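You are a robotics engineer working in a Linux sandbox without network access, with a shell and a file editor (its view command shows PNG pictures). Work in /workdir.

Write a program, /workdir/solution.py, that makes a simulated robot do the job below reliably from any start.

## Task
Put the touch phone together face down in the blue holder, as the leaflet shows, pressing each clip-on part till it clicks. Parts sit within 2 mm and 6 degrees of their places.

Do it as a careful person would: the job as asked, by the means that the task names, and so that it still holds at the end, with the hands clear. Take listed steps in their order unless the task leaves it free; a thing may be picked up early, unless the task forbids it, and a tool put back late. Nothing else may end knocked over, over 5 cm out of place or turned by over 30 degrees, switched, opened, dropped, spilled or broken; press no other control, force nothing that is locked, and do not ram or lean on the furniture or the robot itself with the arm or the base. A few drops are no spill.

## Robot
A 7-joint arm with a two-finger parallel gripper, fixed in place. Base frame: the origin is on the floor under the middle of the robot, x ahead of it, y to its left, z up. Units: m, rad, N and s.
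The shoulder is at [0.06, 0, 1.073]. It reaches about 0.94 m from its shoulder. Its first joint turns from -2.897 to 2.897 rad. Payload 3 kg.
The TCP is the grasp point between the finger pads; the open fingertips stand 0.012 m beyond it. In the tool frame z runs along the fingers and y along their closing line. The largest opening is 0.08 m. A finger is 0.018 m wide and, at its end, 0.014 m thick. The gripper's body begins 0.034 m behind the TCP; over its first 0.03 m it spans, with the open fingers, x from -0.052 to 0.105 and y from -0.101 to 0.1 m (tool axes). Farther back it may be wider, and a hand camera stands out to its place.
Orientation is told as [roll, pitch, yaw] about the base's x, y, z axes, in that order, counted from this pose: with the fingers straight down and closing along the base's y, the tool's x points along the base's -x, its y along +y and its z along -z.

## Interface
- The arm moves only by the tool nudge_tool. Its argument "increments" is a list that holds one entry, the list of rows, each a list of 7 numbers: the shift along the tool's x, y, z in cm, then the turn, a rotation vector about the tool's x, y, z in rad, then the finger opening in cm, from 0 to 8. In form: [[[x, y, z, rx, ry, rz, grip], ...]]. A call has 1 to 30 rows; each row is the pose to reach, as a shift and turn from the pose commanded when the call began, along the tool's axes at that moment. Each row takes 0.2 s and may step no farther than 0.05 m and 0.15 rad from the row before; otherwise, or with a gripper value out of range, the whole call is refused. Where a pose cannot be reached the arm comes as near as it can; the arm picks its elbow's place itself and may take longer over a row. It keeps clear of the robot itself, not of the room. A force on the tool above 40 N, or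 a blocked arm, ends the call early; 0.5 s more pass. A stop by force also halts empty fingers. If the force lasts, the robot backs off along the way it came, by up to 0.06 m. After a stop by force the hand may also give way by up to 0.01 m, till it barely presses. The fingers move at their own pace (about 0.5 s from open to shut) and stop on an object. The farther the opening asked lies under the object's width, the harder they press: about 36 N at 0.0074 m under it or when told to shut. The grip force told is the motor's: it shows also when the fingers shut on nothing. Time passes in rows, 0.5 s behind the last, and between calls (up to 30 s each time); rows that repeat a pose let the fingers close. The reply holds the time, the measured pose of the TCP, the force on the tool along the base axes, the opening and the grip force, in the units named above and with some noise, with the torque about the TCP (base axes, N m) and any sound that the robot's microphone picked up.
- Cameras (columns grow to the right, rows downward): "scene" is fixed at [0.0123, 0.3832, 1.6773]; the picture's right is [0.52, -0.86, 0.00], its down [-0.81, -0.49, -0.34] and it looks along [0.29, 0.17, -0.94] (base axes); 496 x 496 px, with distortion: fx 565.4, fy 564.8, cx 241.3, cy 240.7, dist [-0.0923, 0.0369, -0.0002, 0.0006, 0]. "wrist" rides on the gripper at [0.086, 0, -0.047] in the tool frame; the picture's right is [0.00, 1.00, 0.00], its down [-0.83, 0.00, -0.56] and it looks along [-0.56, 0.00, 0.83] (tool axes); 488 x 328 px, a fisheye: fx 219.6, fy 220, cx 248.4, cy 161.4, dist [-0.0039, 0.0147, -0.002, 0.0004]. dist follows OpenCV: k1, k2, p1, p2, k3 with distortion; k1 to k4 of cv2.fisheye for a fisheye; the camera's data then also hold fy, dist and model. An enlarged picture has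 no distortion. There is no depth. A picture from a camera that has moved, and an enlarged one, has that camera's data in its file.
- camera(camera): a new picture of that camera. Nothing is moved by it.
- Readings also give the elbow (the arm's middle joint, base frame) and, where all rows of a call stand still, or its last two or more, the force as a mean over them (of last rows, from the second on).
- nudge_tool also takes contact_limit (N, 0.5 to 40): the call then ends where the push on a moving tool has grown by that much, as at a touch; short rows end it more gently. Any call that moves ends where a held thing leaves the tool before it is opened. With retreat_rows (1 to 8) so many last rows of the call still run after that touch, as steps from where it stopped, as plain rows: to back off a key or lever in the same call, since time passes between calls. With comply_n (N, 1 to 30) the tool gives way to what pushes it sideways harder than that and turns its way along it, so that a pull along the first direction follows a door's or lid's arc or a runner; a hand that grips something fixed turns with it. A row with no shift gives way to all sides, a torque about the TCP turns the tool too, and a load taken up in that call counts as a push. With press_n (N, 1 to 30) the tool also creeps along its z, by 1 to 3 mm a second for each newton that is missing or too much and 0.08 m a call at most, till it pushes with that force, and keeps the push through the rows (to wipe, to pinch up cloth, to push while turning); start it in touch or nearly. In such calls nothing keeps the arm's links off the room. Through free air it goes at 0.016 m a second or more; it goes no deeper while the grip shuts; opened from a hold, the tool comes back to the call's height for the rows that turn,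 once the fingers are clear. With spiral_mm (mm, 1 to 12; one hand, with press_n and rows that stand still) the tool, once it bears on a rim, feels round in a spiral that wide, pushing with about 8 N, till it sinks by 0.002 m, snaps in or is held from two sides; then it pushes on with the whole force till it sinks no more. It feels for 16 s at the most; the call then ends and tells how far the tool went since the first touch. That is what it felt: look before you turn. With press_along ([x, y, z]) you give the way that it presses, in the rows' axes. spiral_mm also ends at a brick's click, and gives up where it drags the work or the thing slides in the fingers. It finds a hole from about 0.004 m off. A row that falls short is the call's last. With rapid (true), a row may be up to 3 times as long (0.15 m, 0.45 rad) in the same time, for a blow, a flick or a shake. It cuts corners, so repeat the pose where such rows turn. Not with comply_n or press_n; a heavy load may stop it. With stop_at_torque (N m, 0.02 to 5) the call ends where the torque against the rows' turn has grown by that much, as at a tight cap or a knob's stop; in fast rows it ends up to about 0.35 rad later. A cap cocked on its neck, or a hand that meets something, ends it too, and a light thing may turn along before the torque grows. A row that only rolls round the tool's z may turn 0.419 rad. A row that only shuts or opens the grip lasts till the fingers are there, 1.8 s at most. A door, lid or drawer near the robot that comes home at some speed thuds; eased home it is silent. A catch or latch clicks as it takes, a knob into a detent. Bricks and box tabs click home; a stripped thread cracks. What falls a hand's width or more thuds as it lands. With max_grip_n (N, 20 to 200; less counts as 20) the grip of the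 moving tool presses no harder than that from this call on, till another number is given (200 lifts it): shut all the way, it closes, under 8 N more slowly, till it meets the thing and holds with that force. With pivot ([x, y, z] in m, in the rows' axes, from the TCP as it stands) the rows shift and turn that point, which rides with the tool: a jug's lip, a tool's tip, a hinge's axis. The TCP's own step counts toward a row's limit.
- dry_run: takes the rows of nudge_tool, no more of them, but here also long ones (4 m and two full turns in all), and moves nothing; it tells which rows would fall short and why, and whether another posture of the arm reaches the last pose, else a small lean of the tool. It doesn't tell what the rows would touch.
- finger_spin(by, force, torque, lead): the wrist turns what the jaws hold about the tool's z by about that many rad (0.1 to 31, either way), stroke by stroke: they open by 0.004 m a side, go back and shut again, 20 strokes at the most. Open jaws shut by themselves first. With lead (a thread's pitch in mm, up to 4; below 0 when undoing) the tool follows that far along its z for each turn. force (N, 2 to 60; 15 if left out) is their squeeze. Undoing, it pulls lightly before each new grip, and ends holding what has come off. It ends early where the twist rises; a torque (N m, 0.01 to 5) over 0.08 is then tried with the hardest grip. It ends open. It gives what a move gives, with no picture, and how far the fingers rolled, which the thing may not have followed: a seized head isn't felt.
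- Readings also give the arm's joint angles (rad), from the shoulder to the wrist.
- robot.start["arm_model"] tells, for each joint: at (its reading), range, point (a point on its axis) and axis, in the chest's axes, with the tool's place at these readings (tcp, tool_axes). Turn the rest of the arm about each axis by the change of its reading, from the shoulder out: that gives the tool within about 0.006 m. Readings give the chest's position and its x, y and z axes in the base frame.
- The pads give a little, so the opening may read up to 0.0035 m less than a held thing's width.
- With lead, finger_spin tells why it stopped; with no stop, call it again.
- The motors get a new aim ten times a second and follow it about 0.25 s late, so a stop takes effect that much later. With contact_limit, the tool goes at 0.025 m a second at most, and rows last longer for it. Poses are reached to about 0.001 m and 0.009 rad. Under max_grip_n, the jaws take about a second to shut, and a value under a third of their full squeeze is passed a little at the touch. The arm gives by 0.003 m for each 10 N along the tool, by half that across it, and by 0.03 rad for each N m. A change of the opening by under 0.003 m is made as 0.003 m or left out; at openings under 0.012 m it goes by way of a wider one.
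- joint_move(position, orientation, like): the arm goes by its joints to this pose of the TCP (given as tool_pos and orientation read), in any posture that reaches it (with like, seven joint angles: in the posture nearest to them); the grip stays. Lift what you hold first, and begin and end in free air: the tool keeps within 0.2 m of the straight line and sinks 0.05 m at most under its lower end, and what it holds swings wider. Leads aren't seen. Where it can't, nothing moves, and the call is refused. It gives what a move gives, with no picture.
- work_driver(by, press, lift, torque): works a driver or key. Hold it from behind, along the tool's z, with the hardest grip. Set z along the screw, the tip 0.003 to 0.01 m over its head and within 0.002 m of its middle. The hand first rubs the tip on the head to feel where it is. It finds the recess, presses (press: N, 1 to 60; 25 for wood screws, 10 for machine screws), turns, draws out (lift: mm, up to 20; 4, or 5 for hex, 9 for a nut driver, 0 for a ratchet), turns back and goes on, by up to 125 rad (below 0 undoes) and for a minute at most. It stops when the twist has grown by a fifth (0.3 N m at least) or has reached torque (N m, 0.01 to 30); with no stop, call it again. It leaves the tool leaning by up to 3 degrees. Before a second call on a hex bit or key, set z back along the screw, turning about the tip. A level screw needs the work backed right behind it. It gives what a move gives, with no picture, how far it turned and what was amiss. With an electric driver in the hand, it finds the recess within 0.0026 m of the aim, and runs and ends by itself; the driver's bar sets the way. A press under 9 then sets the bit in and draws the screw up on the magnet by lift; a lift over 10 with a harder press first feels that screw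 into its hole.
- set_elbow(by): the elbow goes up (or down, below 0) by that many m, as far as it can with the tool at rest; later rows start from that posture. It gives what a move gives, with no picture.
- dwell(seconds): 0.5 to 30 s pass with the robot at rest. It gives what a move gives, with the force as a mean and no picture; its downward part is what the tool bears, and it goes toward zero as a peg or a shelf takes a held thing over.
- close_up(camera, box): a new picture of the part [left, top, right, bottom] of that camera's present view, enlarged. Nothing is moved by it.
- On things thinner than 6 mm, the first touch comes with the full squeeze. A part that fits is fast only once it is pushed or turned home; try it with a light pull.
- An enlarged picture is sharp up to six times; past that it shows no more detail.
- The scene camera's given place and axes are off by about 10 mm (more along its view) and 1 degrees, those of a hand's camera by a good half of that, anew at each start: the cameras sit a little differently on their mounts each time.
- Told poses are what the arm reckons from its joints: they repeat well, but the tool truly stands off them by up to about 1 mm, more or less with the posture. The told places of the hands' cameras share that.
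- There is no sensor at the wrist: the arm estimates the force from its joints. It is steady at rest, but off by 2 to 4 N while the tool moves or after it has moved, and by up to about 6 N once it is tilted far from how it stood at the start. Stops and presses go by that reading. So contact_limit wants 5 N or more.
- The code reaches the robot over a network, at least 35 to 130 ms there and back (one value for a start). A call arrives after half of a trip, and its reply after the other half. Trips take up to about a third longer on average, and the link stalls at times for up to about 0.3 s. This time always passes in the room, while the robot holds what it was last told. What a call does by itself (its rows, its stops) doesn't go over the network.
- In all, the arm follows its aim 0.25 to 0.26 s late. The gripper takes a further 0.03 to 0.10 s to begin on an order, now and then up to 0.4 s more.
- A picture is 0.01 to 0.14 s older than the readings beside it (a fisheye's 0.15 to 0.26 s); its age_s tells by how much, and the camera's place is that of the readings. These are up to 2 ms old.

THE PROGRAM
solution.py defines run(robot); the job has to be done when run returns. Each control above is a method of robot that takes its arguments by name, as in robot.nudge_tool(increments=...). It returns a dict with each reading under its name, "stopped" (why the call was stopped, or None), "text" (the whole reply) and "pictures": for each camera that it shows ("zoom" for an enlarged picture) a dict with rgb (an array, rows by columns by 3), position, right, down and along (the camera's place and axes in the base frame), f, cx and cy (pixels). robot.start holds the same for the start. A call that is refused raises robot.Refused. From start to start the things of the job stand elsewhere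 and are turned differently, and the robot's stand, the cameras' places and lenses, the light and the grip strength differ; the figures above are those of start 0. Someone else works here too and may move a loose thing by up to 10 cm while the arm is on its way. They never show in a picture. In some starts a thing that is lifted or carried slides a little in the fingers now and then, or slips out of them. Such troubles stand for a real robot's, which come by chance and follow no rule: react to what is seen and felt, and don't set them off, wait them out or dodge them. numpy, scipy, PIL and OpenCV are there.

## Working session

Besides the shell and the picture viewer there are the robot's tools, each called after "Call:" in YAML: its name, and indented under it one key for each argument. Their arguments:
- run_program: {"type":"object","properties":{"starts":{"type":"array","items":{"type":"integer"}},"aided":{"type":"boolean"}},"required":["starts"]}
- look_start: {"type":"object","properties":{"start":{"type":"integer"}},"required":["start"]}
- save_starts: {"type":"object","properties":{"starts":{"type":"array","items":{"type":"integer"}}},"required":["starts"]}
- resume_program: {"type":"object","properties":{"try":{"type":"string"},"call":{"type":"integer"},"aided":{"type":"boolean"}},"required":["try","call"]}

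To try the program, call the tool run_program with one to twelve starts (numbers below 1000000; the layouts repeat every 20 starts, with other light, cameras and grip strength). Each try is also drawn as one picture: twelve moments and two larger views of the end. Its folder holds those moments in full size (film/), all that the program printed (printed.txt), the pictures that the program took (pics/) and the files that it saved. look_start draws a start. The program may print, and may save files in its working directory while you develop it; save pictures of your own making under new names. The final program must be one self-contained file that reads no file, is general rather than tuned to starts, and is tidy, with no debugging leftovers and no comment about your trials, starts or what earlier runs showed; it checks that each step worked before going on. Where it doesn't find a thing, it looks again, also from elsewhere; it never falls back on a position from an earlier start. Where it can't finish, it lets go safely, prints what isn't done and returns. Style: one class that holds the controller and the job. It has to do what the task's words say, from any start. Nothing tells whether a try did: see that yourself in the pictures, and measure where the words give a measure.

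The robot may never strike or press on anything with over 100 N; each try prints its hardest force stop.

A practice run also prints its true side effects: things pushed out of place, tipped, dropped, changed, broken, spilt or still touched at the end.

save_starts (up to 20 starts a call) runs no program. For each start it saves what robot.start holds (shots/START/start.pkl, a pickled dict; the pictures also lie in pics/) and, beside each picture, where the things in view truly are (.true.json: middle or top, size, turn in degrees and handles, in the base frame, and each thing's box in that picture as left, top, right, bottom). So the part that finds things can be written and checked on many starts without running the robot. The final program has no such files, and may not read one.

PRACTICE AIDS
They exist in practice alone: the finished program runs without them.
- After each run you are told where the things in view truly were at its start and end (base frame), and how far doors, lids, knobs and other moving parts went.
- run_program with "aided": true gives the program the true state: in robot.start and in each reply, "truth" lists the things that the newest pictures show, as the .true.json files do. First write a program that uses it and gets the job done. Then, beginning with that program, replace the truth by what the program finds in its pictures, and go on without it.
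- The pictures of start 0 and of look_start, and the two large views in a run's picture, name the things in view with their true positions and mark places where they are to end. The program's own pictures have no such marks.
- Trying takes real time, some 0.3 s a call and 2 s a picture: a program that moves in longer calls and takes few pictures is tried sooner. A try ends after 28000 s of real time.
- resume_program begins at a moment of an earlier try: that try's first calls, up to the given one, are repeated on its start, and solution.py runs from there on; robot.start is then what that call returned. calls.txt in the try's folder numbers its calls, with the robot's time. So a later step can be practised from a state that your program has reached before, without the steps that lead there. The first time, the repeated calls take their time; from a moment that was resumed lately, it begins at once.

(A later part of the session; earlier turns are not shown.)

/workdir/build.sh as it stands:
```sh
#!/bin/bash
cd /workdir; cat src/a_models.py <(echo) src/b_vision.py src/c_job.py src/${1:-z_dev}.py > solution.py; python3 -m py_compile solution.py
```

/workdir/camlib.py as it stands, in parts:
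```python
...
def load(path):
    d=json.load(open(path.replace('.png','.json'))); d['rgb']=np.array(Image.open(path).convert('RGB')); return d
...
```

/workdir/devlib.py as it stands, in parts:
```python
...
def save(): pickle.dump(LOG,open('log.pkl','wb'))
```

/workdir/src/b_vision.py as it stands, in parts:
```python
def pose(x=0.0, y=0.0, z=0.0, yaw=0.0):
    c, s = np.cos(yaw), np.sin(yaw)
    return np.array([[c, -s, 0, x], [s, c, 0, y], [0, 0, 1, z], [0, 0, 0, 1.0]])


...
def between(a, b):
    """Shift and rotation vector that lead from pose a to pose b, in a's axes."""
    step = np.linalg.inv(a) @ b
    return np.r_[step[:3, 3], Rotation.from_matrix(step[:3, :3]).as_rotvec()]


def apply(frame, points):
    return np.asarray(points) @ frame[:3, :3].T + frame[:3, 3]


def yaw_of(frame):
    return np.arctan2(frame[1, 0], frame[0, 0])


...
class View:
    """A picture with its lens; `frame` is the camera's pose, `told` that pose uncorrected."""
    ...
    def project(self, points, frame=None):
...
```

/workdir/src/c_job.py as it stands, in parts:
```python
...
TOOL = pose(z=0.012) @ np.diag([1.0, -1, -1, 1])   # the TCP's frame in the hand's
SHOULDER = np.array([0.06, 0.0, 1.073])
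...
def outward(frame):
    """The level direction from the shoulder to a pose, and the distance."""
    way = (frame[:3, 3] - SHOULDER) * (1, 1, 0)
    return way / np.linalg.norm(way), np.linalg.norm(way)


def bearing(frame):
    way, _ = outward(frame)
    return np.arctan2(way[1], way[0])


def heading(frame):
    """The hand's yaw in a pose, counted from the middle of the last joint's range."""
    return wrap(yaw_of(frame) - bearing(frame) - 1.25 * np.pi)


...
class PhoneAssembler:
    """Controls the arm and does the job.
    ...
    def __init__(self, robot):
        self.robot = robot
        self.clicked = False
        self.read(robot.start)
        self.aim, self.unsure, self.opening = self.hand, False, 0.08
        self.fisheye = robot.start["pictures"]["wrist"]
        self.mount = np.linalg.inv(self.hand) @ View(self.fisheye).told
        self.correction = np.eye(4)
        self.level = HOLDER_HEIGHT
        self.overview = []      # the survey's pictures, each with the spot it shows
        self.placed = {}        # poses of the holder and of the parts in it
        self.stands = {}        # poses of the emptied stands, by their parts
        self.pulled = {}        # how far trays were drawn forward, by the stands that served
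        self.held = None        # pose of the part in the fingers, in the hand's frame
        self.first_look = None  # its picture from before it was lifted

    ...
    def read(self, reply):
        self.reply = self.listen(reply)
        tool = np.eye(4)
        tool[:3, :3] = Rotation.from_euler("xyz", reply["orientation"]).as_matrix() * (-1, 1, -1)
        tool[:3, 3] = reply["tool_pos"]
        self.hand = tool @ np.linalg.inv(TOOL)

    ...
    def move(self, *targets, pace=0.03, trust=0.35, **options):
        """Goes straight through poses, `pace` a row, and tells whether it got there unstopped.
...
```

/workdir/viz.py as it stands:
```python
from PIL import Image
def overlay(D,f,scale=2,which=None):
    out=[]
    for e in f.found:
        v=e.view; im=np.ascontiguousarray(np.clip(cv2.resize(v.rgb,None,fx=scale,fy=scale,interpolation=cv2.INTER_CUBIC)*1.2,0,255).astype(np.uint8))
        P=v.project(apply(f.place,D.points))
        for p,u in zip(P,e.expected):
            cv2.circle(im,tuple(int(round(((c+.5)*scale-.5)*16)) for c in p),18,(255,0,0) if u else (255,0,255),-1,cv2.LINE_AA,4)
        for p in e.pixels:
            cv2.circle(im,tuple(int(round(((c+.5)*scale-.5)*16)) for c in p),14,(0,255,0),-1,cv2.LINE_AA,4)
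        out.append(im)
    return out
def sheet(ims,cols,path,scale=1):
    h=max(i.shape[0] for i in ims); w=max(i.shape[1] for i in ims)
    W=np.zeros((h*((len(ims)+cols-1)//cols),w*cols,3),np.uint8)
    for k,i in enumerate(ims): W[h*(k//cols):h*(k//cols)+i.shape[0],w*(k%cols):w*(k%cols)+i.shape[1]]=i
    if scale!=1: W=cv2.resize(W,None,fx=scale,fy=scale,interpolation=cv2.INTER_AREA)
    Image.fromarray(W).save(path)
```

View /workdir/pics/o.png

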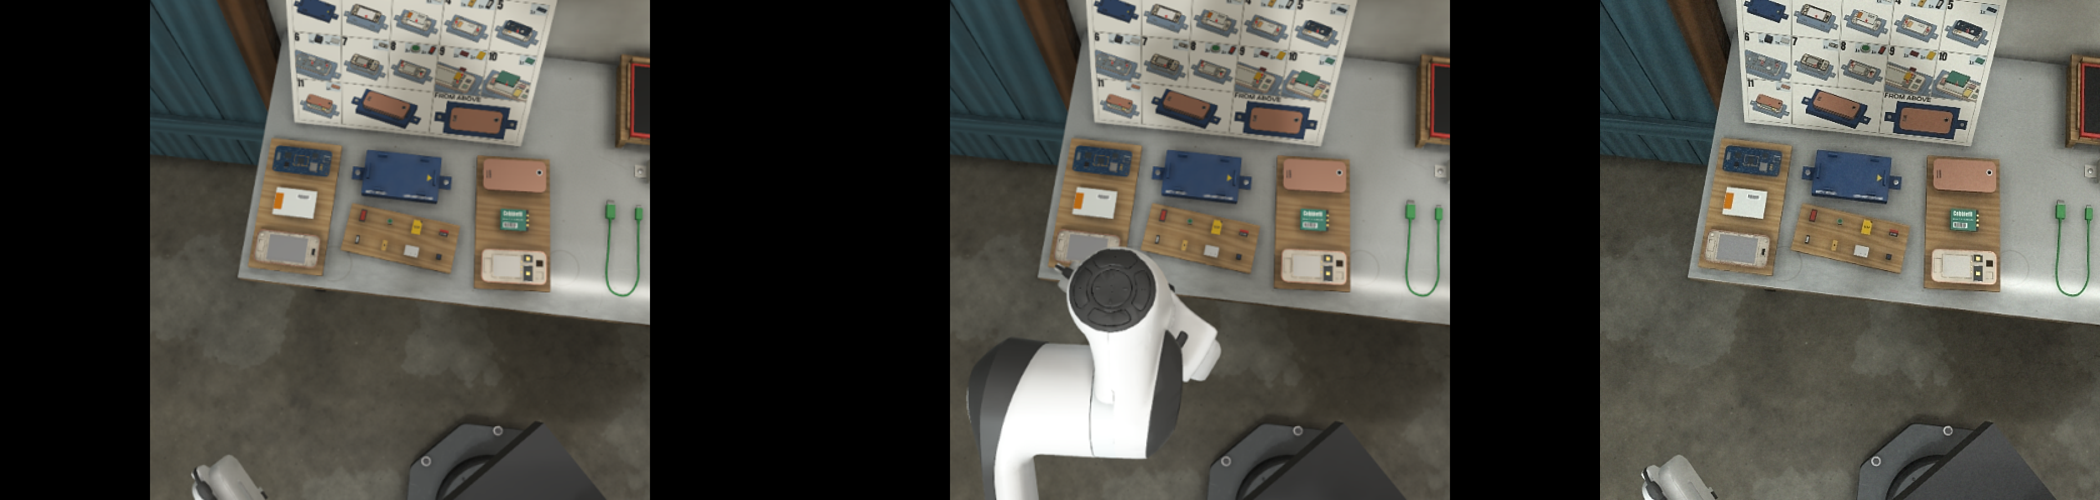

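```bash
cd /workdir && cat > t19.py <<'E'
exec(open('lg.py').read())
st=pickle.load(open('shots/7/start.pkl','rb')); M=st['arm_model']
def fk(q):
    T=np.eye(4)
    for a,p,x,qq in zip(M['at'],M['point'],M['axis'],q):
        R=np.eye(4); R[:3,:3]=Rotation.from_rotvec(np.array(x)*(qq-a)).as_matrix(); R[:3,3]=np.array(p)-R[:3,:3]@p; T=T@R
    return apply(T,M['tcp'])+[0,0,1.073], T[:3,:3]@np.array(M['tool_axes'])[2]
a=np.array(M['at']); b=np.array([1.31,-.22,0,2.415,0,.945,.52])
for t in np.linspace(0,1,6): print(fk(a+t*(b-a)))
E
python3 t19.py
cat > src/x_probe.py <<'E'


def run(robot):
    job = PhoneAssembler(robot)
    def go(ready, like=True):
        tool = ready @ TOOL
        kw = dict(like=np.array([bearing(ready), -0.25, 0, 2.45, 0, 0.95, -heading(ready) - np.pi / 4]).tolist()) if like else {}
        angles = Rotation.from_matrix(tool[:3, :3] * (-1, 1, -1)).as_euler("xyz")
        try:
            job.read(robot.joint_move(position=tool[:3, 3].tolist(), orientation=angles.tolist(), **kw))
            job.aim = job.hand
            print("ok", job.reply["joint angles"], job.reply["tool_pos"])
            return True
        except robot.Refused as e:
            print("refused", np.round(ready[:3, 3], 2), str(e)[:40])
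    out = outward(job.hand)[0]
    target = pose(0.24, 0.69, 0.9, np.radians(-135))
    for r, z in ((0.5, 1.0), (0.55, 1.05), (0.6, 1.0), (0.46, 0.95), (0.46, 1.1)):
        ready = pose(*(SHOULDER + r * outward(target)[0])[:2], z, yaw_of(target))
        if go(ready):
            break
    else:
        go(job.hand)
        job.move(pose(*0.1 * out) @ job.aim); print("out", job.reply["joint angles"])
        go(ready)
    for k in range(3):
        job.read(robot.set_elbow(by=0.1)); print(job.reply["joint angles"], job.reply["elbow"])
E
./build.sh x_probe
```

```text
(array([-0.19,  0.37,  1.08]), array([ 0.,  0., -1.]))
(array([-0.12,  0.4 ,  1.11]), array([-0.04,  0.05, -1.  ]))
(array([-0.05,  0.42,  1.12]), array([-0.06,  0.08, -0.99]))
(array([0.03, 0.44, 1.11]), array([-0.06,  0.08, -0.99]))
(array([0.1 , 0.45, 1.08]), array([-0.04,  0.05, -1.  ]))
(array([0.18, 0.44, 1.04]), array([ 0.,  0., -1.]))
```

Call:
run_program:
  starts: [7]
  aided: true

```text
start 7: the program ran to its end; ended at 5 s after 11 calls; force stops 0; side effects: none; picture: runs/015_start7/film.png
truly, at the start (base frame, m): touch panel middle [0.005, 0.715, 0.76], turned -45.0 degrees; white display module middle [0.064, 0.774, 0.757], turned -45.0 degrees; earpiece middle [0.111, 0.652, 0.757], turned -51.0 degrees; home button middle [0.141, 0.615, 0.757], turned -51.0 degrees; main board middle [0.121, 0.83, 0.757], turned -45.0 degrees; ringer middle [0.145, 0.68, 0.758], turned -51.0 degrees; coin motor middle [0.175, 0.643, 0.758], turned -51.0 degrees; shield can middle [0.171, 0.578, 0.757], turned -51.0 degrees; square camera middle [0.202, 0.541, 0.76], turned -51.0 degrees; inner frame middle [0.291, 0.447, 0.759], turned -42.0 degrees; yellow sim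 card middle [0.205, 0.606, 0.756], turned -51.0 degrees; memory card middle [0.236, 0.568, 0.756], turned -51.0 degrees; teal battery middle [0.347, 0.51, 0.758], turned -42.0 degrees; rose gold cover middle [0.402, 0.571, 0.759], turned -42.0 degrees
truly, at the end (base frame, m): touch panel middle [0.005, 0.715, 0.76], turned -45.0 degrees; white display module middle [0.064, 0.774, 0.757], turned -45.0 degrees; earpiece middle [0.111, 0.652, 0.757], turned -51.0 degrees; home button middle [0.141, 0.615, 0.757], turned -51.0 degrees; main board middle [0.121, 0.83, 0.757], turned -45.0 degrees; ringer middle [0.145, 0.68, 0.758], turned -51.0 degrees; coin motor middle [0.175, 0.643, 0.758], turned -51.0 degrees; shield can middle [0.171, 0.578, 0.757], turned -51.0 degrees; square camera middle [0.202, 0.541, 0.76], turned -51.0 degrees; inner frame middle [0.291, 0.447, 0.759], turned -42.0 degrees; yellow sim card middle [0.205, 0.606, 0.756], turned -51.0 degrees; memory card middle [0.236, 0.568, 0.756], turned -51.0 degrees; teal battery middle [0.347, 0.51, 0.758], turned -42.0 degrees; rose gold cover middle [0.402, 0.571, 0.759], turned -42.0 degrees
refused [0.19 0.48 1.  ] it found no way there; nothing moved
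refused [0.2  0.53 1.05] it found no way there; nothing moved
refused [0.21 0.58 1.  ] it found no way there; nothing moved
refused [0.18 0.45 0.95] it found no way there; nothing moved
refused [0.18 0.45 1.1 ] it found no way there; nothing moved
refused [-0.19  0.37  1.07] it found no way there; nothing moved
out [0.454, -0.855, 1.388, 2.016, 0.85, 1.412, 1.571]
refused [0.18 0.45 1.1 ] it found no way there; nothing moved
[0.454, -0.855, 1.386, 2.016, 0.85, 1.412, 1.571] [-0.181, -0.027, 1.2918]
[0.454, -0.855, 1.386, 2.016, 0.85, 1.412, 1.571] [-0.181, -0.027, 1.2918]
[0.454, -0.855, 1.386, 2.016, 0.85, 1.412, 1.571] [-0.181, -0.027, 1.2918]
```

```bash
cd /workdir && cat > src/x_probe.py <<'E'


def run(robot):
    job = PhoneAssembler(robot)
    def go(tag, ready, like):
        tool = ready @ TOOL
        angles = Rotation.from_matrix(tool[:3, :3] * (-1, 1, -1)).as_euler("xyz")
        try:
            job.read(robot.joint_move(position=tool[:3, 3].tolist(), orientation=angles.tolist(), like=list(map(float, like))))
            job.aim = job.hand
            print(tag, "ok", job.reply["joint angles"], job.reply["tool_pos"])
            return True
        except robot.Refused as e:
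            print(tag, "refused", str(e)[:40])
    target = pose(0.2, 0.5, 1.02, np.radians(-135))
    step = between(job.hand @ TOOL, target @ TOOL)
    rows = [[*map(float, step[:3] * 100 * k / 10), *map(float, step[3:] * k / 10), 8] for k in range(1, 11)]
    print(robot.dry_run(increments=[rows])["text"][:600])
    q = np.array(job.reply["joint angles"])
    natural = np.array([bearing(job.hand), -0.45, 0, 2.4, 0, 1.1, -heading(job.hand) - np.pi / 4])
    go("same", job.hand, q)
    for t in (0.2, 0.4, 0.7, 1.0):
        go("part %.1f" % t, job.hand, q + t * (natural - q))
    for k in range(6):
        job.read(robot.set_elbow(by=0.02)); print(job.reply["joint angles"], job.reply["elbow"], "reach" in job.reply["text"])
    go("ready", target, [bearing(target), -0.25, 0, 2.45, 0, 0.95, -heading(target) - np.pi / 4])
E
./build.sh x_probe
```

```text
(no output)
```

Call:
run_program:
  starts: [7]
  aided: true

```text
start 7: the program ran to its end; ended at 8 s after 13 calls; force stops 0; side effects: none; picture: runs/016_start7/film.png
truly, at the start (base frame, m): touch panel middle [0.005, 0.715, 0.76], turned -45.0 degrees; white display module middle [0.064, 0.774, 0.757], turned -45.0 degrees; earpiece middle [0.111, 0.652, 0.757], turned -51.0 degrees; home button middle [0.141, 0.615, 0.757], turned -51.0 degrees; main board middle [0.121, 0.83, 0.757], turned -45.0 degrees; ringer middle [0.145, 0.68, 0.758], turned -51.0 degrees; coin motor middle [0.175, 0.643, 0.758], turned -51.0 degrees; shield can middle [0.171, 0.578, 0.757], turned -51.0 degrees; square camera middle [0.202, 0.541, 0.76], turned -51.0 degrees; inner frame middle [0.291, 0.447, 0.759], turned -42.0 degrees; yellow sim card middle [0.205, 0.606, 0.756], turned -51.0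 degrees; memory card middle [0.236, 0.568, 0.756], turned -51.0 degrees; teal battery middle [0.347, 0.51, 0.758], turned -42.0 degrees; rose gold cover middle [0.402, 0.571, 0.759], turned -42.0 degrees
truly, at the end (base frame, m): touch panel middle [0.005, 0.715, 0.76], turned -45.0 degrees; white display module middle [0.064, 0.774, 0.757], turned -45.0 degrees; earpiece middle [0.111, 0.652, 0.757], turned -51.0 degrees; home button middle [0.141, 0.615, 0.757], turned -51.0 degrees; main board middle [0.121, 0.83, 0.757], turned -45.0 degrees; ringer middle [0.145, 0.68, 0.758], turned -51.0 degrees; coin motor middle [0.175, 0.643, 0.758], turned -51.0 degrees; shield can middle [0.171, 0.578, 0.757], turned -51.0 degrees; square camera middle [0.202, 0.541, 0.76], turned -51.0 degrees; inner frame middle [0.291, 0.447, 0.759], turned -42.0 degrees; yellow sim card middle [0.205, 0.606, 0.756], turned -51.0 degrees; memory card middle [0.236, 0.568, 0.756], turned -51.0 degrees; teal battery middle [0.347, 0.51, 0.758], turned -42.0 degrees; rose gold cover middle [0.402, 0.571, 0.759], turned -42.0 degrees
would fall short: row 3, 4, 5, 6, 7, 8, 9, 10 (row 3: the arm would meet the robot's body; short by 0.009 m and 0.017 rad; another posture of the arm reaches the last pose)
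same ok [0.934, -0.742, 1.059, 2.356, 0.661, 1.279, 1.634] [-0.1871, 0.3655, 1.0781]
part 0.2 ok [1.101, -0.586, 0.949, 2.375, 0.506, 1.185, 1.756] [-0.1869, 0.3656, 1.078]
part 0.4 refused it found no way there; nothing moved
part 0.7 refused it found no way there; nothing moved
part 1.0 refused it found no way there; nothing moved
[1.141, -0.557, 0.92, 2.377, 0.475, 1.169, 1.784] [-0.051, -0.0861, 1.368] False
[1.141, -0.557, 0.92, 2.377, 0.475, 1.169, 1.784] [-0.0519, -0.0858, 1.3682] False
[1.141, -0.557, 0.92, 2.377, 0.475, 1.169, 1.784] [-0.0519, -0.0858, 1.3682] False
[1.141, -0.557, 0.92, 2.377, 0.475, 1.169, 1.784] [-0.0519, -0.0858, 1.3682] False
[1.141, -0.557, 0.92, 2.377, 0.475, 1.169, 1.784] [-0.0519, -0.0858, 1.3682] False
[1.141, -0.557, 0.92, 2.377, 0.475, 1.169, 1.784] [-0.0519, -0.0858, 1.3682] False
ready refused it found no way there; nothing moved
```

```bash
cd /workdir && cat > src/x_probe.py <<'E'


def run(robot):
    job = PhoneAssembler(robot)
    M = robot.start["arm_model"]
    def fk(q):
        T = np.eye(4)
        for a, p, x, qq in zip(M['at'], M['point'], M['axis'], q):
            R = np.eye(4); R[:3, :3] = Rotation.from_rotvec(np.array(x) * (qq - a)).as_matrix(); R[:3, 3] = np.array(p) - R[:3, :3] @ p; T = T @ R
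        return apply(T, M['tcp']) + [0, 0, 1.073], T[:3, :3] @ np.array(M['tool_axes']).T
    def go(q):
        p, R = fk(q)
        try:
            job.read(robot.joint_move(position=p.tolist(), orientation=Rotation.from_matrix(R * (-1, 1, -1)).as_euler("xyz").tolist(), like=list(map(float, q))))
            return np.abs(np.array(job.reply["joint angles"]) - q).max() < 0.05 or "other"
        except robot.Refused as e:
            return False
    q0 = np.array(M["at"])
    for j, steps in ((0, (0.1, 0.2, 0.3, 0.5)), (0, (-0.2, -0.4, -0.7)), (1, (0.15, 0.3, 0.5)), (1, (-0.2,)), (2, (-0.1, -0.2, -0.4, -0.7)), (3, (-0.2, -0.4)), (4, (-0.3, -0.6)), (6, (-0.5, -1.1))):
        out = []
        for s in steps:
            q = q0.copy(); q[j] += s
            out.append((s, go(q), job.reply["elbow"]) if j < 3 else (s, go(q)))
            if not out[-1][1]:
                break
        print(j + 1, [o[:2] for o in out], out[-1][2:], go(q0))
E
./build.sh x_probe; python3 - <<'E'
import pickle
print([(s,pickle.load(open('/workdir/shots/%d/start.pkl'%s,'rb'))['elbow'][:2]) for s in range(20)])
E
```

```text
[(0, [0.046, -0.006]), (1, [-0.034, -0.025]), (2, [-0.0041, -0.0167]), (3, [-0.009, 0.1121]), (4, [-0.022, -0.05]), (5, [0.0679, 0.069]), (6, [-0.0041, -0.025]), (7, [-0.107, -0.1051]), (8, [0.0599, 0.0011]), (9, [0.1201, 0.065]), (10, [0.0409, -0.0401]), (11, [0.034, 0.045]), (12, [0.024, 0.042]), (13, [0.0211, 0.04]), (14, [0.036, -0.0169]), (15, [0.06, 0.003]), (16, [0.081, 0.0192]), (17, [0.0082, -0.0229]), (18, [0.0238, 0.002]), (19, [0.051, -0.0181])]
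```

Call:
run_program:
  starts: [7]
  aided: true

```text
start 7: the program ran to its end; ended at 23 s after 23 calls; force stops 0; side effects: none; picture: runs/017_start7/film.png
truly, at the start (base frame, m): touch panel middle [0.005, 0.715, 0.76], turned -45.0 degrees; white display module middle [0.064, 0.774, 0.757], turned -45.0 degrees; earpiece middle [0.111, 0.652, 0.757], turned -51.0 degrees; home button middle [0.141, 0.615, 0.757], turned -51.0 degrees; main board middle [0.121, 0.83, 0.757], turned -45.0 degrees; ringer middle [0.145, 0.68, 0.758], turned -51.0 degrees; coin motor middle [0.175, 0.643, 0.758], turned -51.0 degrees; shield can middle [0.171, 0.578, 0.757], turned -51.0 degrees; square camera middle [0.202, 0.541, 0.76], turned -51.0 degrees; inner frame middle [0.291, 0.447, 0.759], turned -42.0 degrees; yellow sim card middle [0.205, 0.606, 0.756], turned -51.0 degrees; memory card middle [0.236, 0.568, 0.756], turned -51.0 degrees; teal battery middle [0.347, 0.51, 0.758], turned -42.0 degrees; rose gold cover middle [0.402, 0.571, 0.759], turned -42.0 degrees
truly, at the end (base frame, m): touch panel middle [0.005, 0.715, 0.76], turned -45.0 degrees; white display module middle [0.064, 0.774, 0.757], turned -45.0 degrees; earpiece middle [0.111, 0.652, 0.757], turned -51.0 degrees; home button middle [0.141, 0.615, 0.757], turned -51.0 degrees; main board middle [0.121, 0.83, 0.757], turned -45.0 degrees; ringer middle [0.145, 0.68, 0.758], turned -51.0 degrees; coin motor middle [0.175, 0.643, 0.758], turned -51.0 degrees; shield can middle [0.171, 0.578, 0.757], turned -51.0 degrees; square camera middle [0.202, 0.541, 0.76], turned -51.0 degrees; inner frame middle [0.291, 0.447, 0.759], turned -42.0 degrees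; yellow sim card middle [0.205, 0.606, 0.756], turned -51.0 degrees; memory card middle [0.236, 0.568, 0.756], turned -51.0 degrees; teal battery middle [0.347, 0.51, 0.758], turned -42.0 degrees; rose gold cover middle [0.402, 0.571, 0.759], turned -42.0 degrees
1 [(0.1, np.True_), (0.2, np.True_), (0.3, np.True_), (0.5, np.True_)] ([-0.036, -0.1729, 1.3329],) True
1 [(-0.2, False)] ([-0.1051, -0.104, 1.3349],) True
2 [(0.15, False)] ([-0.1051, -0.104, 1.3349],) True
2 [(-0.2, False)] ([-0.1051, -0.104, 1.3349],) True
3 [(-0.1, np.True_), (-0.2, False)] ([-0.101, -0.1031, 1.338],) True
4 [(-0.2, np.True_), (-0.4, np.True_)] () True
5 [(-0.3, np.True_), (-0.6, np.True_)] () True
7 [(-0.5, np.True_), (-1.1, np.True_)] () True
```

```bash
cd /workdir && cat > t19.py <<'E'
exec(open('lg.py').read())
np.set_printoptions(precision=3)
st=pickle.load(open('shots/7/start.pkl','rb')); M=st['arm_model']
def fk(q):
    T=np.eye(4); P=[]
    for a,p,x,qq in zip(M['at'],M['point'],M['axis'],q):
        P.append(apply(T,p)+[0,0,1.073])
        R=np.eye(4); R[:3,:3]=Rotation.from_rotvec(np.array(x)*(qq-a)).as_matrix(); R[:3,3]=np.array(p)-R[:3,:3]@p; T=T@R
    return np.array(P+[apply(T,M['tcp'])+[0,0,1.073]])
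q0=np.array(M['at'])
def d(j,s): q=q0.copy(); q[j]+=s; return q
C={'start':q0,'edge elbow':[1.141,-0.557,0.92,2.377,0.475,1.169,1.784],'edge out':[0.454,-0.855,1.388,2.016,0.85,1.412,1.571],'edge jam':[-0.098,-1.412,1.309,2.143,1.292,1.703,0.511],
 'no q1':d(0,-.2),'no q2+':d(1,.15),'no q2-':d(1,-.2),'no q3':d(2,-.2),'ok q3':d(2,-.1),'ok q4':d(3,-.4)}
im=np.full((700,1400,3),255,np.uint8)
for k,q in C.items():
    P=fk(q); print(k,P[3],P[4],P[6])
    c={'s':(0,0,0),'e':(0,0,255),'n':(255,0,0),'o':(0,160,0)}[k[0]]
    cv2.polylines(im,[np.c_[350+P[:,0]*800,520-P[:,1]*800].astype(np.int32)],False,c,2)
    cv2.polylines(im,[np.c_[900+P[:,1]*800,600-(P[:,2]-1)*800].astype(np.int32)],False,c,2)
    cv2.putText(im,k,(int(350+P[4,0]*800),int(520-P[4,1]*800)),0,.4,c)
cv2.circle(im,(int(350+.007*800),int(520-.424*800)),8,(255,0,255),2)
Image.fromarray(im).save('pics/o.png')
print(st['pictures']['scene']['along'])
E
python3 t19.py
```

```text
start [-0.107 -0.105  1.333] [-0.182  0.278  1.285] [-0.187  0.365  1.178]
edge elbow [-0.052 -0.086  1.368] [-0.169  0.28   1.285] [-0.187  0.366  1.178]
edge out [-0.181 -0.027  1.292] [-0.243  0.36   1.284] [-0.243  0.448  1.177]
edge jam [-0.239  0.11   1.144] [-0.053  0.448  1.216] [0.004 0.514 1.109]
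no q1 [-0.125 -0.07   1.333] [-0.122  0.32   1.285] [-0.11   0.407  1.178]
no q2+ [-0.083 -0.072  1.358] [-0.163  0.302  1.271] [-0.179  0.377  1.155]
no q2- [-0.136 -0.144  1.292] [-0.208  0.242  1.297] [-0.201  0.346  1.205]
no q3 [-0.093 -0.103  1.342] [-0.114  0.289  1.33 ] [-0.117  0.386  1.231]
ok q3 [-0.1   -0.103  1.338] [-0.149  0.285  1.309] [-0.153  0.378  1.205]
ok q4 [-0.107 -0.105  1.333] [-0.268  0.245  1.411] [-0.305  0.356  1.337]
[ 0.141  0.177 -0.974]
```

View /workdir/pics/o.png

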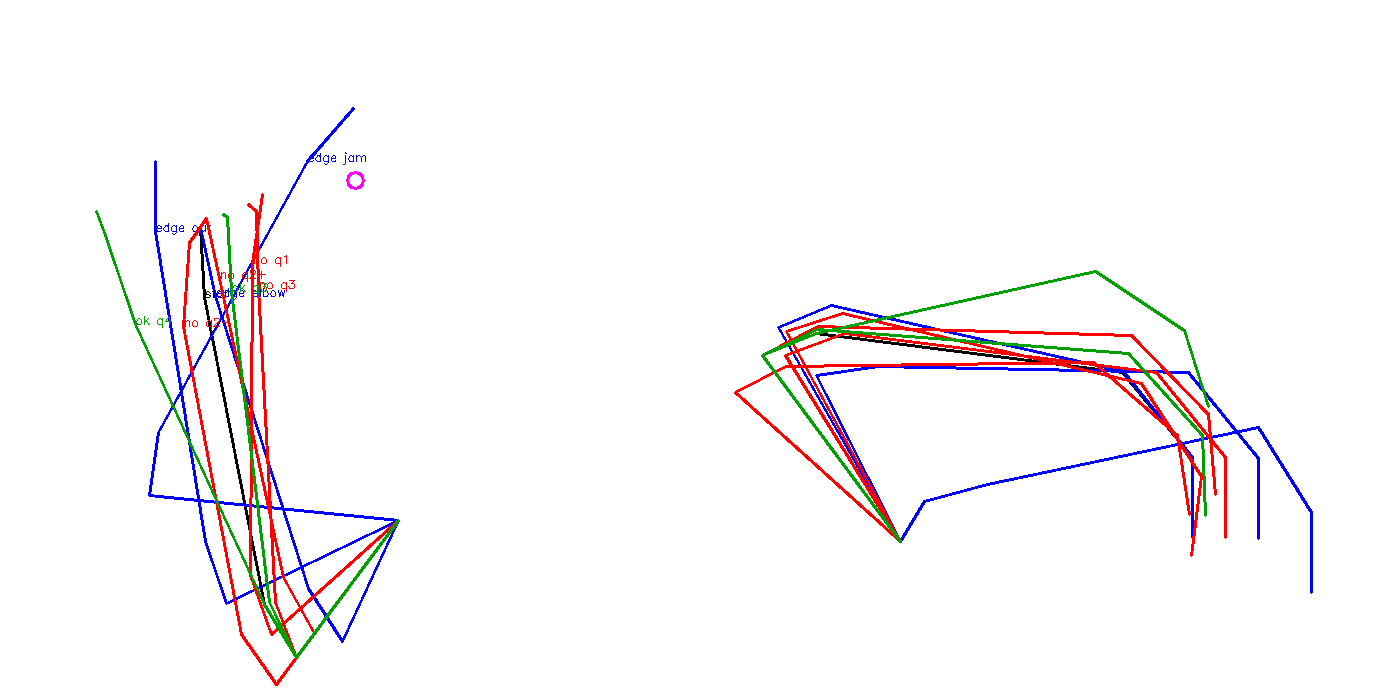

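Call:
look_start:
  start: 7

```text
clock: 0.0
tool_pos: [-0.1871, 0.3654, 1.078]
orientation: [0.0, 0.0, 0.0]
ft_force: [0.0, 0.0, 0.0]
ft_torque: [0.0, 0.0, 0.0]
grip_width: 0.0801
grip_force: 0.0
joint angles: [0.934, -0.742, 1.059, 2.356, 0.661, 1.279, 1.634]
elbow: [-0.107, -0.1051, 1.333]
chest position: [-0.0001, 0.0001, 1.073]
chest axes: [[1.0, 0.0, 0.0], [0.0, 1.0, 0.0], [0.0, 0.0, 1.0]]
pictures: runs/018_start7/pics/000_scene.png, runs/018_start7/pics/000_wrist.png
```

```bash
cd /workdir && cat > src/x_probe.py <<'E'


def run(robot):
    import pickle
    job = PhoneAssembler(robot)
    M = robot.start["arm_model"]
    print(robot.start["joint angles"], robot.start["pictures"]["scene"]["position"])
    def fk(q):
        T = np.eye(4)
        for a, p, x, qq in zip(M['at'], M['point'], M['axis'], q):
            R = np.eye(4); R[:3, :3] = Rotation.from_rotvec(np.array(x) * (qq - a)).as_matrix(); R[:3, 3] = np.array(p) - R[:3, :3] @ p; T = T @ R
        return apply(T, M['tcp']) + [0, 0, 1.073], T[:3, :3] @ np.array(M['tool_axes']).T
    def go(q):
        p, R = fk(q)
        try:
            job.read(robot.joint_move(position=p.tolist(), orientation=Rotation.from_matrix(R * (-1, 1, -1)).as_euler("xyz").tolist(), like=list(map(float, q))))
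            return True
        except robot.Refused as e:
            return False
    q0 = np.array(M["at"]); rng = np.random.default_rng(1); log = []
    if not go(np.array([1.31, -.22, 0, 2.415, 0, .945, .52])):
        for k in range(150):
            q = q0 + rng.normal(0, 1, 7) * (0.2, 0.25, 0.25, 0.3, 0.4, 0.2, 0.3) - (0, 0, 0, 0.1, 0, 0, 0.3)
            if fk(q)[0][2] < 1.0:
                continue
            ok = go(q)
            log.append((q, ok, job.reply["joint angles"]))
            if ok and not go(q0):
                print("no way back"); break
        pickle.dump((M, log), open("probe.pkl", "wb"))
        print(len(log), sum(l[1] for l in log))
    else:
        print("swing ok")
E
./build.sh x_probe
```

```text
(no output)
```

Call:
run_program:
  starts: [27,47]
  aided: true

```text
start 27: the program ran to its end; ended at 3 s after 1 calls; force stops 0; side effects: none; picture: runs/019_start27/film.png
truly, at the start (base frame, m): touch panel middle [0.005, 0.715, 0.76], turned -45.0 degrees; white display module middle [0.064, 0.774, 0.757], turned -45.0 degrees; earpiece middle [0.111, 0.652, 0.757], turned -51.0 degrees; home button middle [0.141, 0.615, 0.757], turned -51.0 degrees; main board middle [0.121, 0.83, 0.757], turned -45.0 degrees; ringer middle [0.145, 0.68, 0.758], turned -51.0 degrees; coin motor middle [0.175, 0.643, 0.758], turned -51.0 degrees; shield can middle [0.171, 0.578, 0.757], turned -51.0 degrees; square camera middle [0.202, 0.541, 0.76], turned -51.0 degrees; inner frame middle [0.291, 0.447, 0.759], turned -42.0 degrees; yellow sim card middle [0.205, 0.606, 0.756], turned -51.0 degrees; memory card middle [0.236, 0.568, 0.756], turned -51.0 degrees; teal battery middle [0.347, 0.51, 0.758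], turned -42.0 degrees; rose gold cover middle [0.402, 0.571, 0.759], turned -42.0 degrees
truly, at the end (base frame, m): touch panel middle [0.005, 0.715, 0.76], turned -45.0 degrees; white display module middle [0.064, 0.774, 0.757], turned -45.0 degrees; earpiece middle [0.111, 0.652, 0.757], turned -51.0 degrees; home button middle [0.141, 0.615, 0.757], turned -51.0 degrees; main board middle [0.121, 0.83, 0.757], turned -45.0 degrees; ringer middle [0.145, 0.68, 0.758], turned -51.0 degrees; coin motor middle [0.175, 0.643, 0.758], turned -51.0 degrees; shield can middle [0.171, 0.578, 0.757], turned -51.0 degrees; square camera middle [0.202, 0.541, 0.76], turned -51.0 degrees; inner frame middle [0.291, 0.447, 0.759], turned -42.0 degrees; yellow sim card middle [0.205, 0.606, 0.756], turned -51.0 degrees; teal battery middle [0.347, 0.51, 0.758], turned -42.0 degrees; rose gold cover middle [0.402, 0.571, 0.759], turned -42.0 degrees; small parts rest middle [0.173, 0.61, 0.748], turned -51.0 degrees; frame rest middle [0.347, 0.51, 0.75], turned -42.0 degrees; green charging lead middle [0.454, 0.334, 0.742]
[1.473, -0.061, 0.569, 2.272, 0.042, 0.922, 2.018] [-0.1339  0.3542  1.6827]
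swing ok

start 47: the program ran to its end; ended at 2 s after 1 calls; force stops 0; side effects: none; picture: runs/019_start47/film.png
truly, at the start (base frame, m): touch panel middle [0.005, 0.715, 0.76], turned -45.0 degrees; white display module middle [0.064, 0.774, 0.757], turned -45.0 degrees; earpiece middle [0.111, 0.652, 0.757], turned -51.0 degrees; home button middle [0.141, 0.615, 0.757], turned -51.0 degrees; main board middle [0.121, 0.83, 0.757], turned -45.0 degrees; ringer middle [0.145, 0.68, 0.758], turned -51.0 degrees; coin motor middle [0.175, 0.643, 0.758], turned -51.0 degrees; shield can middle [0.171, 0.578, 0.757], turned -51.0 degrees; square camera middle [0.202, 0.541, 0.76], turned -51.0 degrees; inner frame middle [0.291, 0.447, 0.759], turned -42.0 degrees; yellow sim card middle [0.205, 0.606, 0.756], turned -51.0 degrees; memory card middle [0.236, 0.568, 0.756], turned -51.0 degrees; teal battery middle [0.347, 0.51, 0.758], turned -42.0 degrees; rose gold cover middle [0.402, 0.571, 0.759], turned -42.0 degrees; frame rest middle [0.347, 0.51, 0.75], turned -42.0 degrees; small parts rest middle [0.173, 0.61, 0.748], turned -51.0 degrees
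truly, at the end (base frame, m): touch panel middle [0.005, 0.715, 0.76], turned -45.0 degrees; white display module middle [0.064, 0.774, 0.757], turned -45.0 degrees; earpiece middle [0.111, 0.652, 0.757], turned -51.0 degrees; home button middle [0.141, 0.615, 0.757], turned -51.0 degrees; main board middle [0.121, 0.83, 0.757], turned -45.0 degrees; ringer middle [0.145, 0.68, 0.758], turned -51.0 degrees; shield can middle [0.171, 0.578, 0.757], turned -51.0 degrees; square camera middle [0.202, 0.541, 0.76], turned -51.0 degrees; inner frame middle [0.291, 0.447, 0.759], turned -42.0 degrees; yellow sim card middle [0.205, 0.606, 0.756], turned -51.0 degrees; memory card middle [0.236, 0.568, 0.756], turned -51.0 degrees; teal battery middle [0.347, 0.51, 0.758], turned -42.0 degrees; rose gold cover middle [0.402, 0.571, 0.759], turned -42.0 degrees; small parts rest middle [0.173, 0.61, 0.748], turned -51.0 degrees; frame rest middle [0.347, 0.51, 0.75], turned -42.0 degrees; green charging lead middle [0.454, 0.334, 0.742]
[1.105, -0.031, 0.03, 2.152, 0.002, 1.021, 1.133] [-0.1835  0.6128  1.6587]
swing ok
```

Call:
run_program:
  starts: [7]
  aided: true

```text
start 7: the program ran to its end; ended at 187 s after 183 calls; force stops 0; side effects: none; picture: runs/020_start7/film.png
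truly, at the start (base frame, m): touch panel middle [0.005, 0.715, 0.76], turned -45.0 degrees; white display module middle [0.064, 0.774, 0.757], turned -45.0 degrees; earpiece middle [0.111, 0.652, 0.757], turned -51.0 degrees; home button middle [0.141, 0.615, 0.757], turned -51.0 degrees; main board middle [0.121, 0.83, 0.757], turned -45.0 degrees; ringer middle [0.145, 0.68, 0.758], turned -51.0 degrees; coin motor middle [0.175, 0.643, 0.758], turned -51.0 degrees; shield can middle [0.171, 0.578, 0.757], turned -51.0 degrees; square camera middle [0.202, 0.541, 0.76], turned -51.0 degrees; inner frame middle [0.291, 0.447, 0.759], turned -42.0 degrees; yellow sim card middle [0.205, 0.606, 0.756], turned -51.0 degrees; memory card middle [0.236, 0.568, 0.756], turned -51.0 degrees; teal battery middle [0.347, 0.51, 0.758], turned -42.0 degrees; rose gold cover middle [0.402, 0.571, 0.759], turned -42.0 degrees
truly, at the end (base frame, m): touch panel middle [0.005, 0.715, 0.76], turned -45.0 degrees; white display module middle [0.064, 0.774, 0.757], turned -45.0 degrees; earpiece middle [0.111, 0.652, 0.757], turned -51.0 degrees; home button middle [0.141, 0.615, 0.757], turned -51.0 degrees; main board middle [0.121, 0.83, 0.757], turned -45.0 degrees; ringer middle [0.145, 0.68, 0.758], turned -51.0 degrees; coin motor middle [0.175, 0.643, 0.758], turned -51.0 degrees; shield can middle [0.171, 0.578, 0.757], turned -51.0 degrees; square camera middle [0.202, 0.541, 0.76], turned -51.0 degrees; inner frame middle [0.291, 0.447, 0.759], turned -42.0 degrees; yellow sim card middle [0.205, 0.606, 0.756], turned -51.0 degrees; memory card middle [0.236, 0.568, 0.756], turned -51.0 degrees; teal battery middle [0.347, 0.51, 0.758], turned -42.0 degrees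; rose gold cover middle [0.402, 0.571, 0.759], turned -42.0 degrees
[0.934, -0.742, 1.059, 2.356, 0.661, 1.279, 1.634] [0.0068 0.4237 1.7606]
129 53
```

```bash
cd /workdir && cat > t20.py <<'E'
exec(open('lg.py').read())
np.set_printoptions(precision=3)
M,log=pickle.load(open('runs/020_start7/probe.pkl','rb'))
def fk(q):
    T=np.eye(4); P=[]
    for a,p,x,qq in zip(M['at'],M['point'],M['axis'],q):
        P.append(apply(T,p)+[0,0,1.073])
        R=np.eye(4); R[:3,:3]=Rotation.from_rotvec(np.array(x)*(qq-a)).as_matrix(); R[:3,3]=np.array(p)-R[:3,:3]@p; T=T@R
    return np.array(P+[apply(T,M['tcp'])+[0,0,1.073]])
im=np.full((700,1500,3),255,np.uint8)
Q=np.array([l[0] for l in log]); ok=np.array([l[1] for l in log]); PP=np.array([fk(q) for q in Q])
for P,o in sorted(zip(PP,ok),key=lambda a:a[1]):
    c=(0,160,0) if o else (255,0,0)
    cv2.polylines(im,[np.c_[450+P[3:,0]*800,520-P[3:,1]*800].astype(np.int32)],False,c,1)
    cv2.polylines(im,[np.c_[950+P[3:,1]*800,600-(P[3:,2]-1)*800].astype(np.int32)],False,c,1)
cv2.circle(im,(int(450+.06*800),520),5,(0,0,0),2)
Image.fromarray(im).save('pics/o.png')
# best single-feature thresholds
F={'q%d'%(j+1):Q[:,j] for j in range(7)}
for n,k in (('elbow',3),('wrist',4),('tcp',7)):
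    for a in range(3): F[n+'xyz'[a]]=PP[:,k,a]
S=np.concatenate([PP[:,a,None]+np.linspace(0,1,12)[None,:,None]*(PP[:,b,None]-PP[:,a,None]) for a,b in((3,4),(4,6),(6,7))],1)
best=[]
for x in np.arange(-.4,.3,.01):
  for y in np.arange(-.4,.6,.01):
    d=np.linalg.norm(S[...,:2]-(x,y),axis=-1).min(1); i=np.argsort(d); e=np.cumsum(ok[i])+((~ok).sum()-np.cumsum(~ok[i])); best.append((e.min(),x,y,d[i][e.argmin()]))
print(np.array(sorted(best)[:5]),(~ok).sum())
for n,d in F.items():
    for s in(1,-1):
        i=np.argsort(s*d); e=np.cumsum(ok[i])+((~ok).sum()-np.cumsum(~ok[i]))
        if e.min()<42: print(n,s,e.min(),d[i][e.argmin()])
E
python3 t20.py
```

```text
[[11.    -0.04   0.23   0.153]
 [11.    -0.03   0.23   0.16 ]
 [11.    -0.02   0.23   0.167]
 [11.    -0.01   0.23   0.175]
 [11.     0.     0.23   0.184]] 76
q3 1 25 1.1165977660146345
q4 -1 37 2.1052623548189793
elbowx -1 37 -0.11734240135424791
elbowz -1 32 1.3225348032284248
wristx -1 14 -0.21373657437140417
wristy -1 37 0.2647261049923131
tcpx -1 24 -0.2397755721680185
```

View /workdir/pics/o.png

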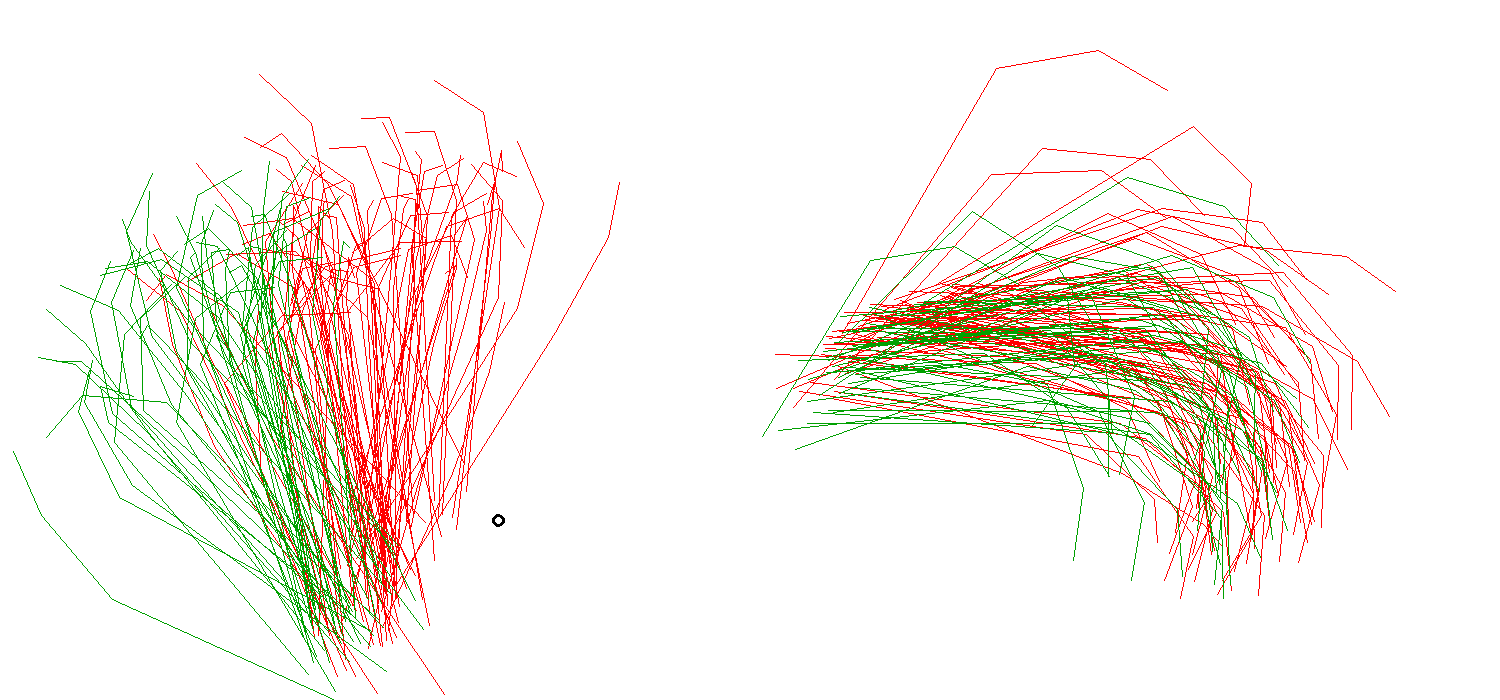

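View /workdir/runs/013_start7/pics/000_wrist.png

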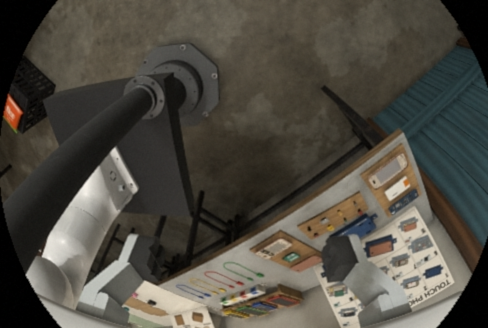

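```bash
cd /workdir && cat > t21.py <<'E'
exec(open('lg.py').read())
ims=[]
for s in range(20):
    st=pickle.load(open('shots/%d/start.pkl'%s,'rb')); v=View(st['pictures']['wrist']); im=np.ascontiguousarray(np.clip(v.rgb*1.4,0,255).astype(np.uint8))
    if s==7:
        g=np.stack(np.meshgrid(np.arange(-.4,.4,.002),np.arange(-.4,.4,.002)),-1).reshape(-1,2); P=np.c_[g,np.full(len(g),.74)]
        for px in ((143,98),(46,97),(190,215)): print(px,P[np.linalg.norm(v.project(P)-px,axis=1).argmin()])
    cv2.putText(im,'%d'%s,(4,30),0,1,(255,255,0),2); ims.append(im)
sheet(ims,5,'pics/o.png',.7)
E
python3 t21.py
```

```text
(143, 98) [-0.16  0.16  0.74]
(46, 97) [-0.2  -0.13  0.74]
(190, 215) [0.16 0.21 0.74]
```

View /workdir/pics/o.png

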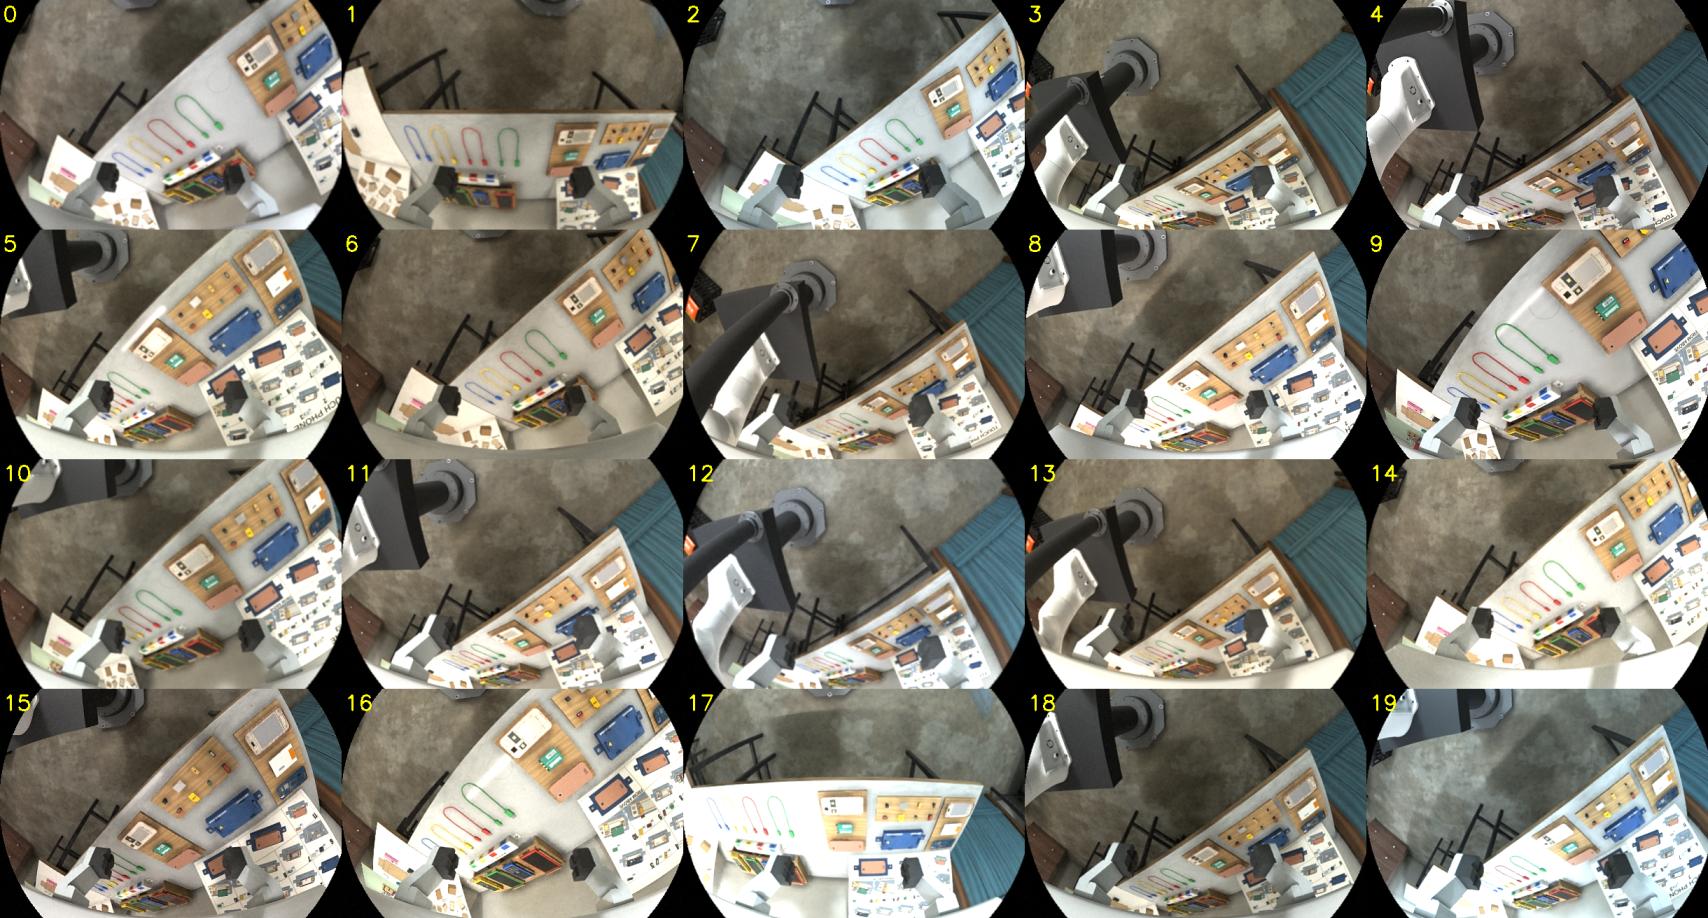

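Call:
save_starts:
  starts: [20,21,22,23,24,25,26,28,29,30,31,32,33,34,35,36,37,38,39,40]

```text
shots/20: start.pkl, pics/000_scene.true.json, pics/000_wrist.true.json
shots/21: start.pkl, pics/000_scene.true.json, pics/000_wrist.true.json
shots/22: start.pkl, pics/000_scene.true.json, pics/000_wrist.true.json
shots/23: start.pkl, pics/000_scene.true.json, pics/000_wrist.true.json
shots/24: start.pkl, pics/000_scene.true.json, pics/000_wrist.true.json
shots/25: start.pkl, pics/000_scene.true.json, pics/000_wrist.true.json
shots/26: start.pkl, pics/000_scene.true.json, pics/000_wrist.true.json
shots/28: start.pkl, pics/000_scene.true.json, pics/000_wrist.true.json
shots/29: start.pkl, pics/000_scene.true.json, pics/000_wrist.true.json
shots/30: start.pkl, pics/000_scene.true.json, pics/000_wrist.true.json
shots/31: start.pkl, pics/000_scene.true.json, pics/000_wrist.true.json
shots/32: start.pkl, pics/000_scene.true.json, pics/000_wrist.true.json
shots/33: start.pkl, pics/000_scene.true.json, pics/000_wrist.true.json
shots/34: start.pkl, pics/000_scene.true.json, pics/000_wrist.true.json
shots/35: start.pkl, pics/000_scene.true.json, pics/000_wrist.true.json
shots/36: start.pkl, pics/000_scene.true.json, pics/000_wrist.true.json
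shots/37: start.pkl, pics/000_scene.true.json, pics/000_wrist.true.json
shots/38: start.pkl, pics/000_scene.true.json, pics/000_wrist.true.json
shots/39: start.pkl, pics/000_scene.true.json, pics/000_wrist.true.json
shots/40: start.pkl, pics/000_scene.true.json, pics/000_wrist.true.json
```

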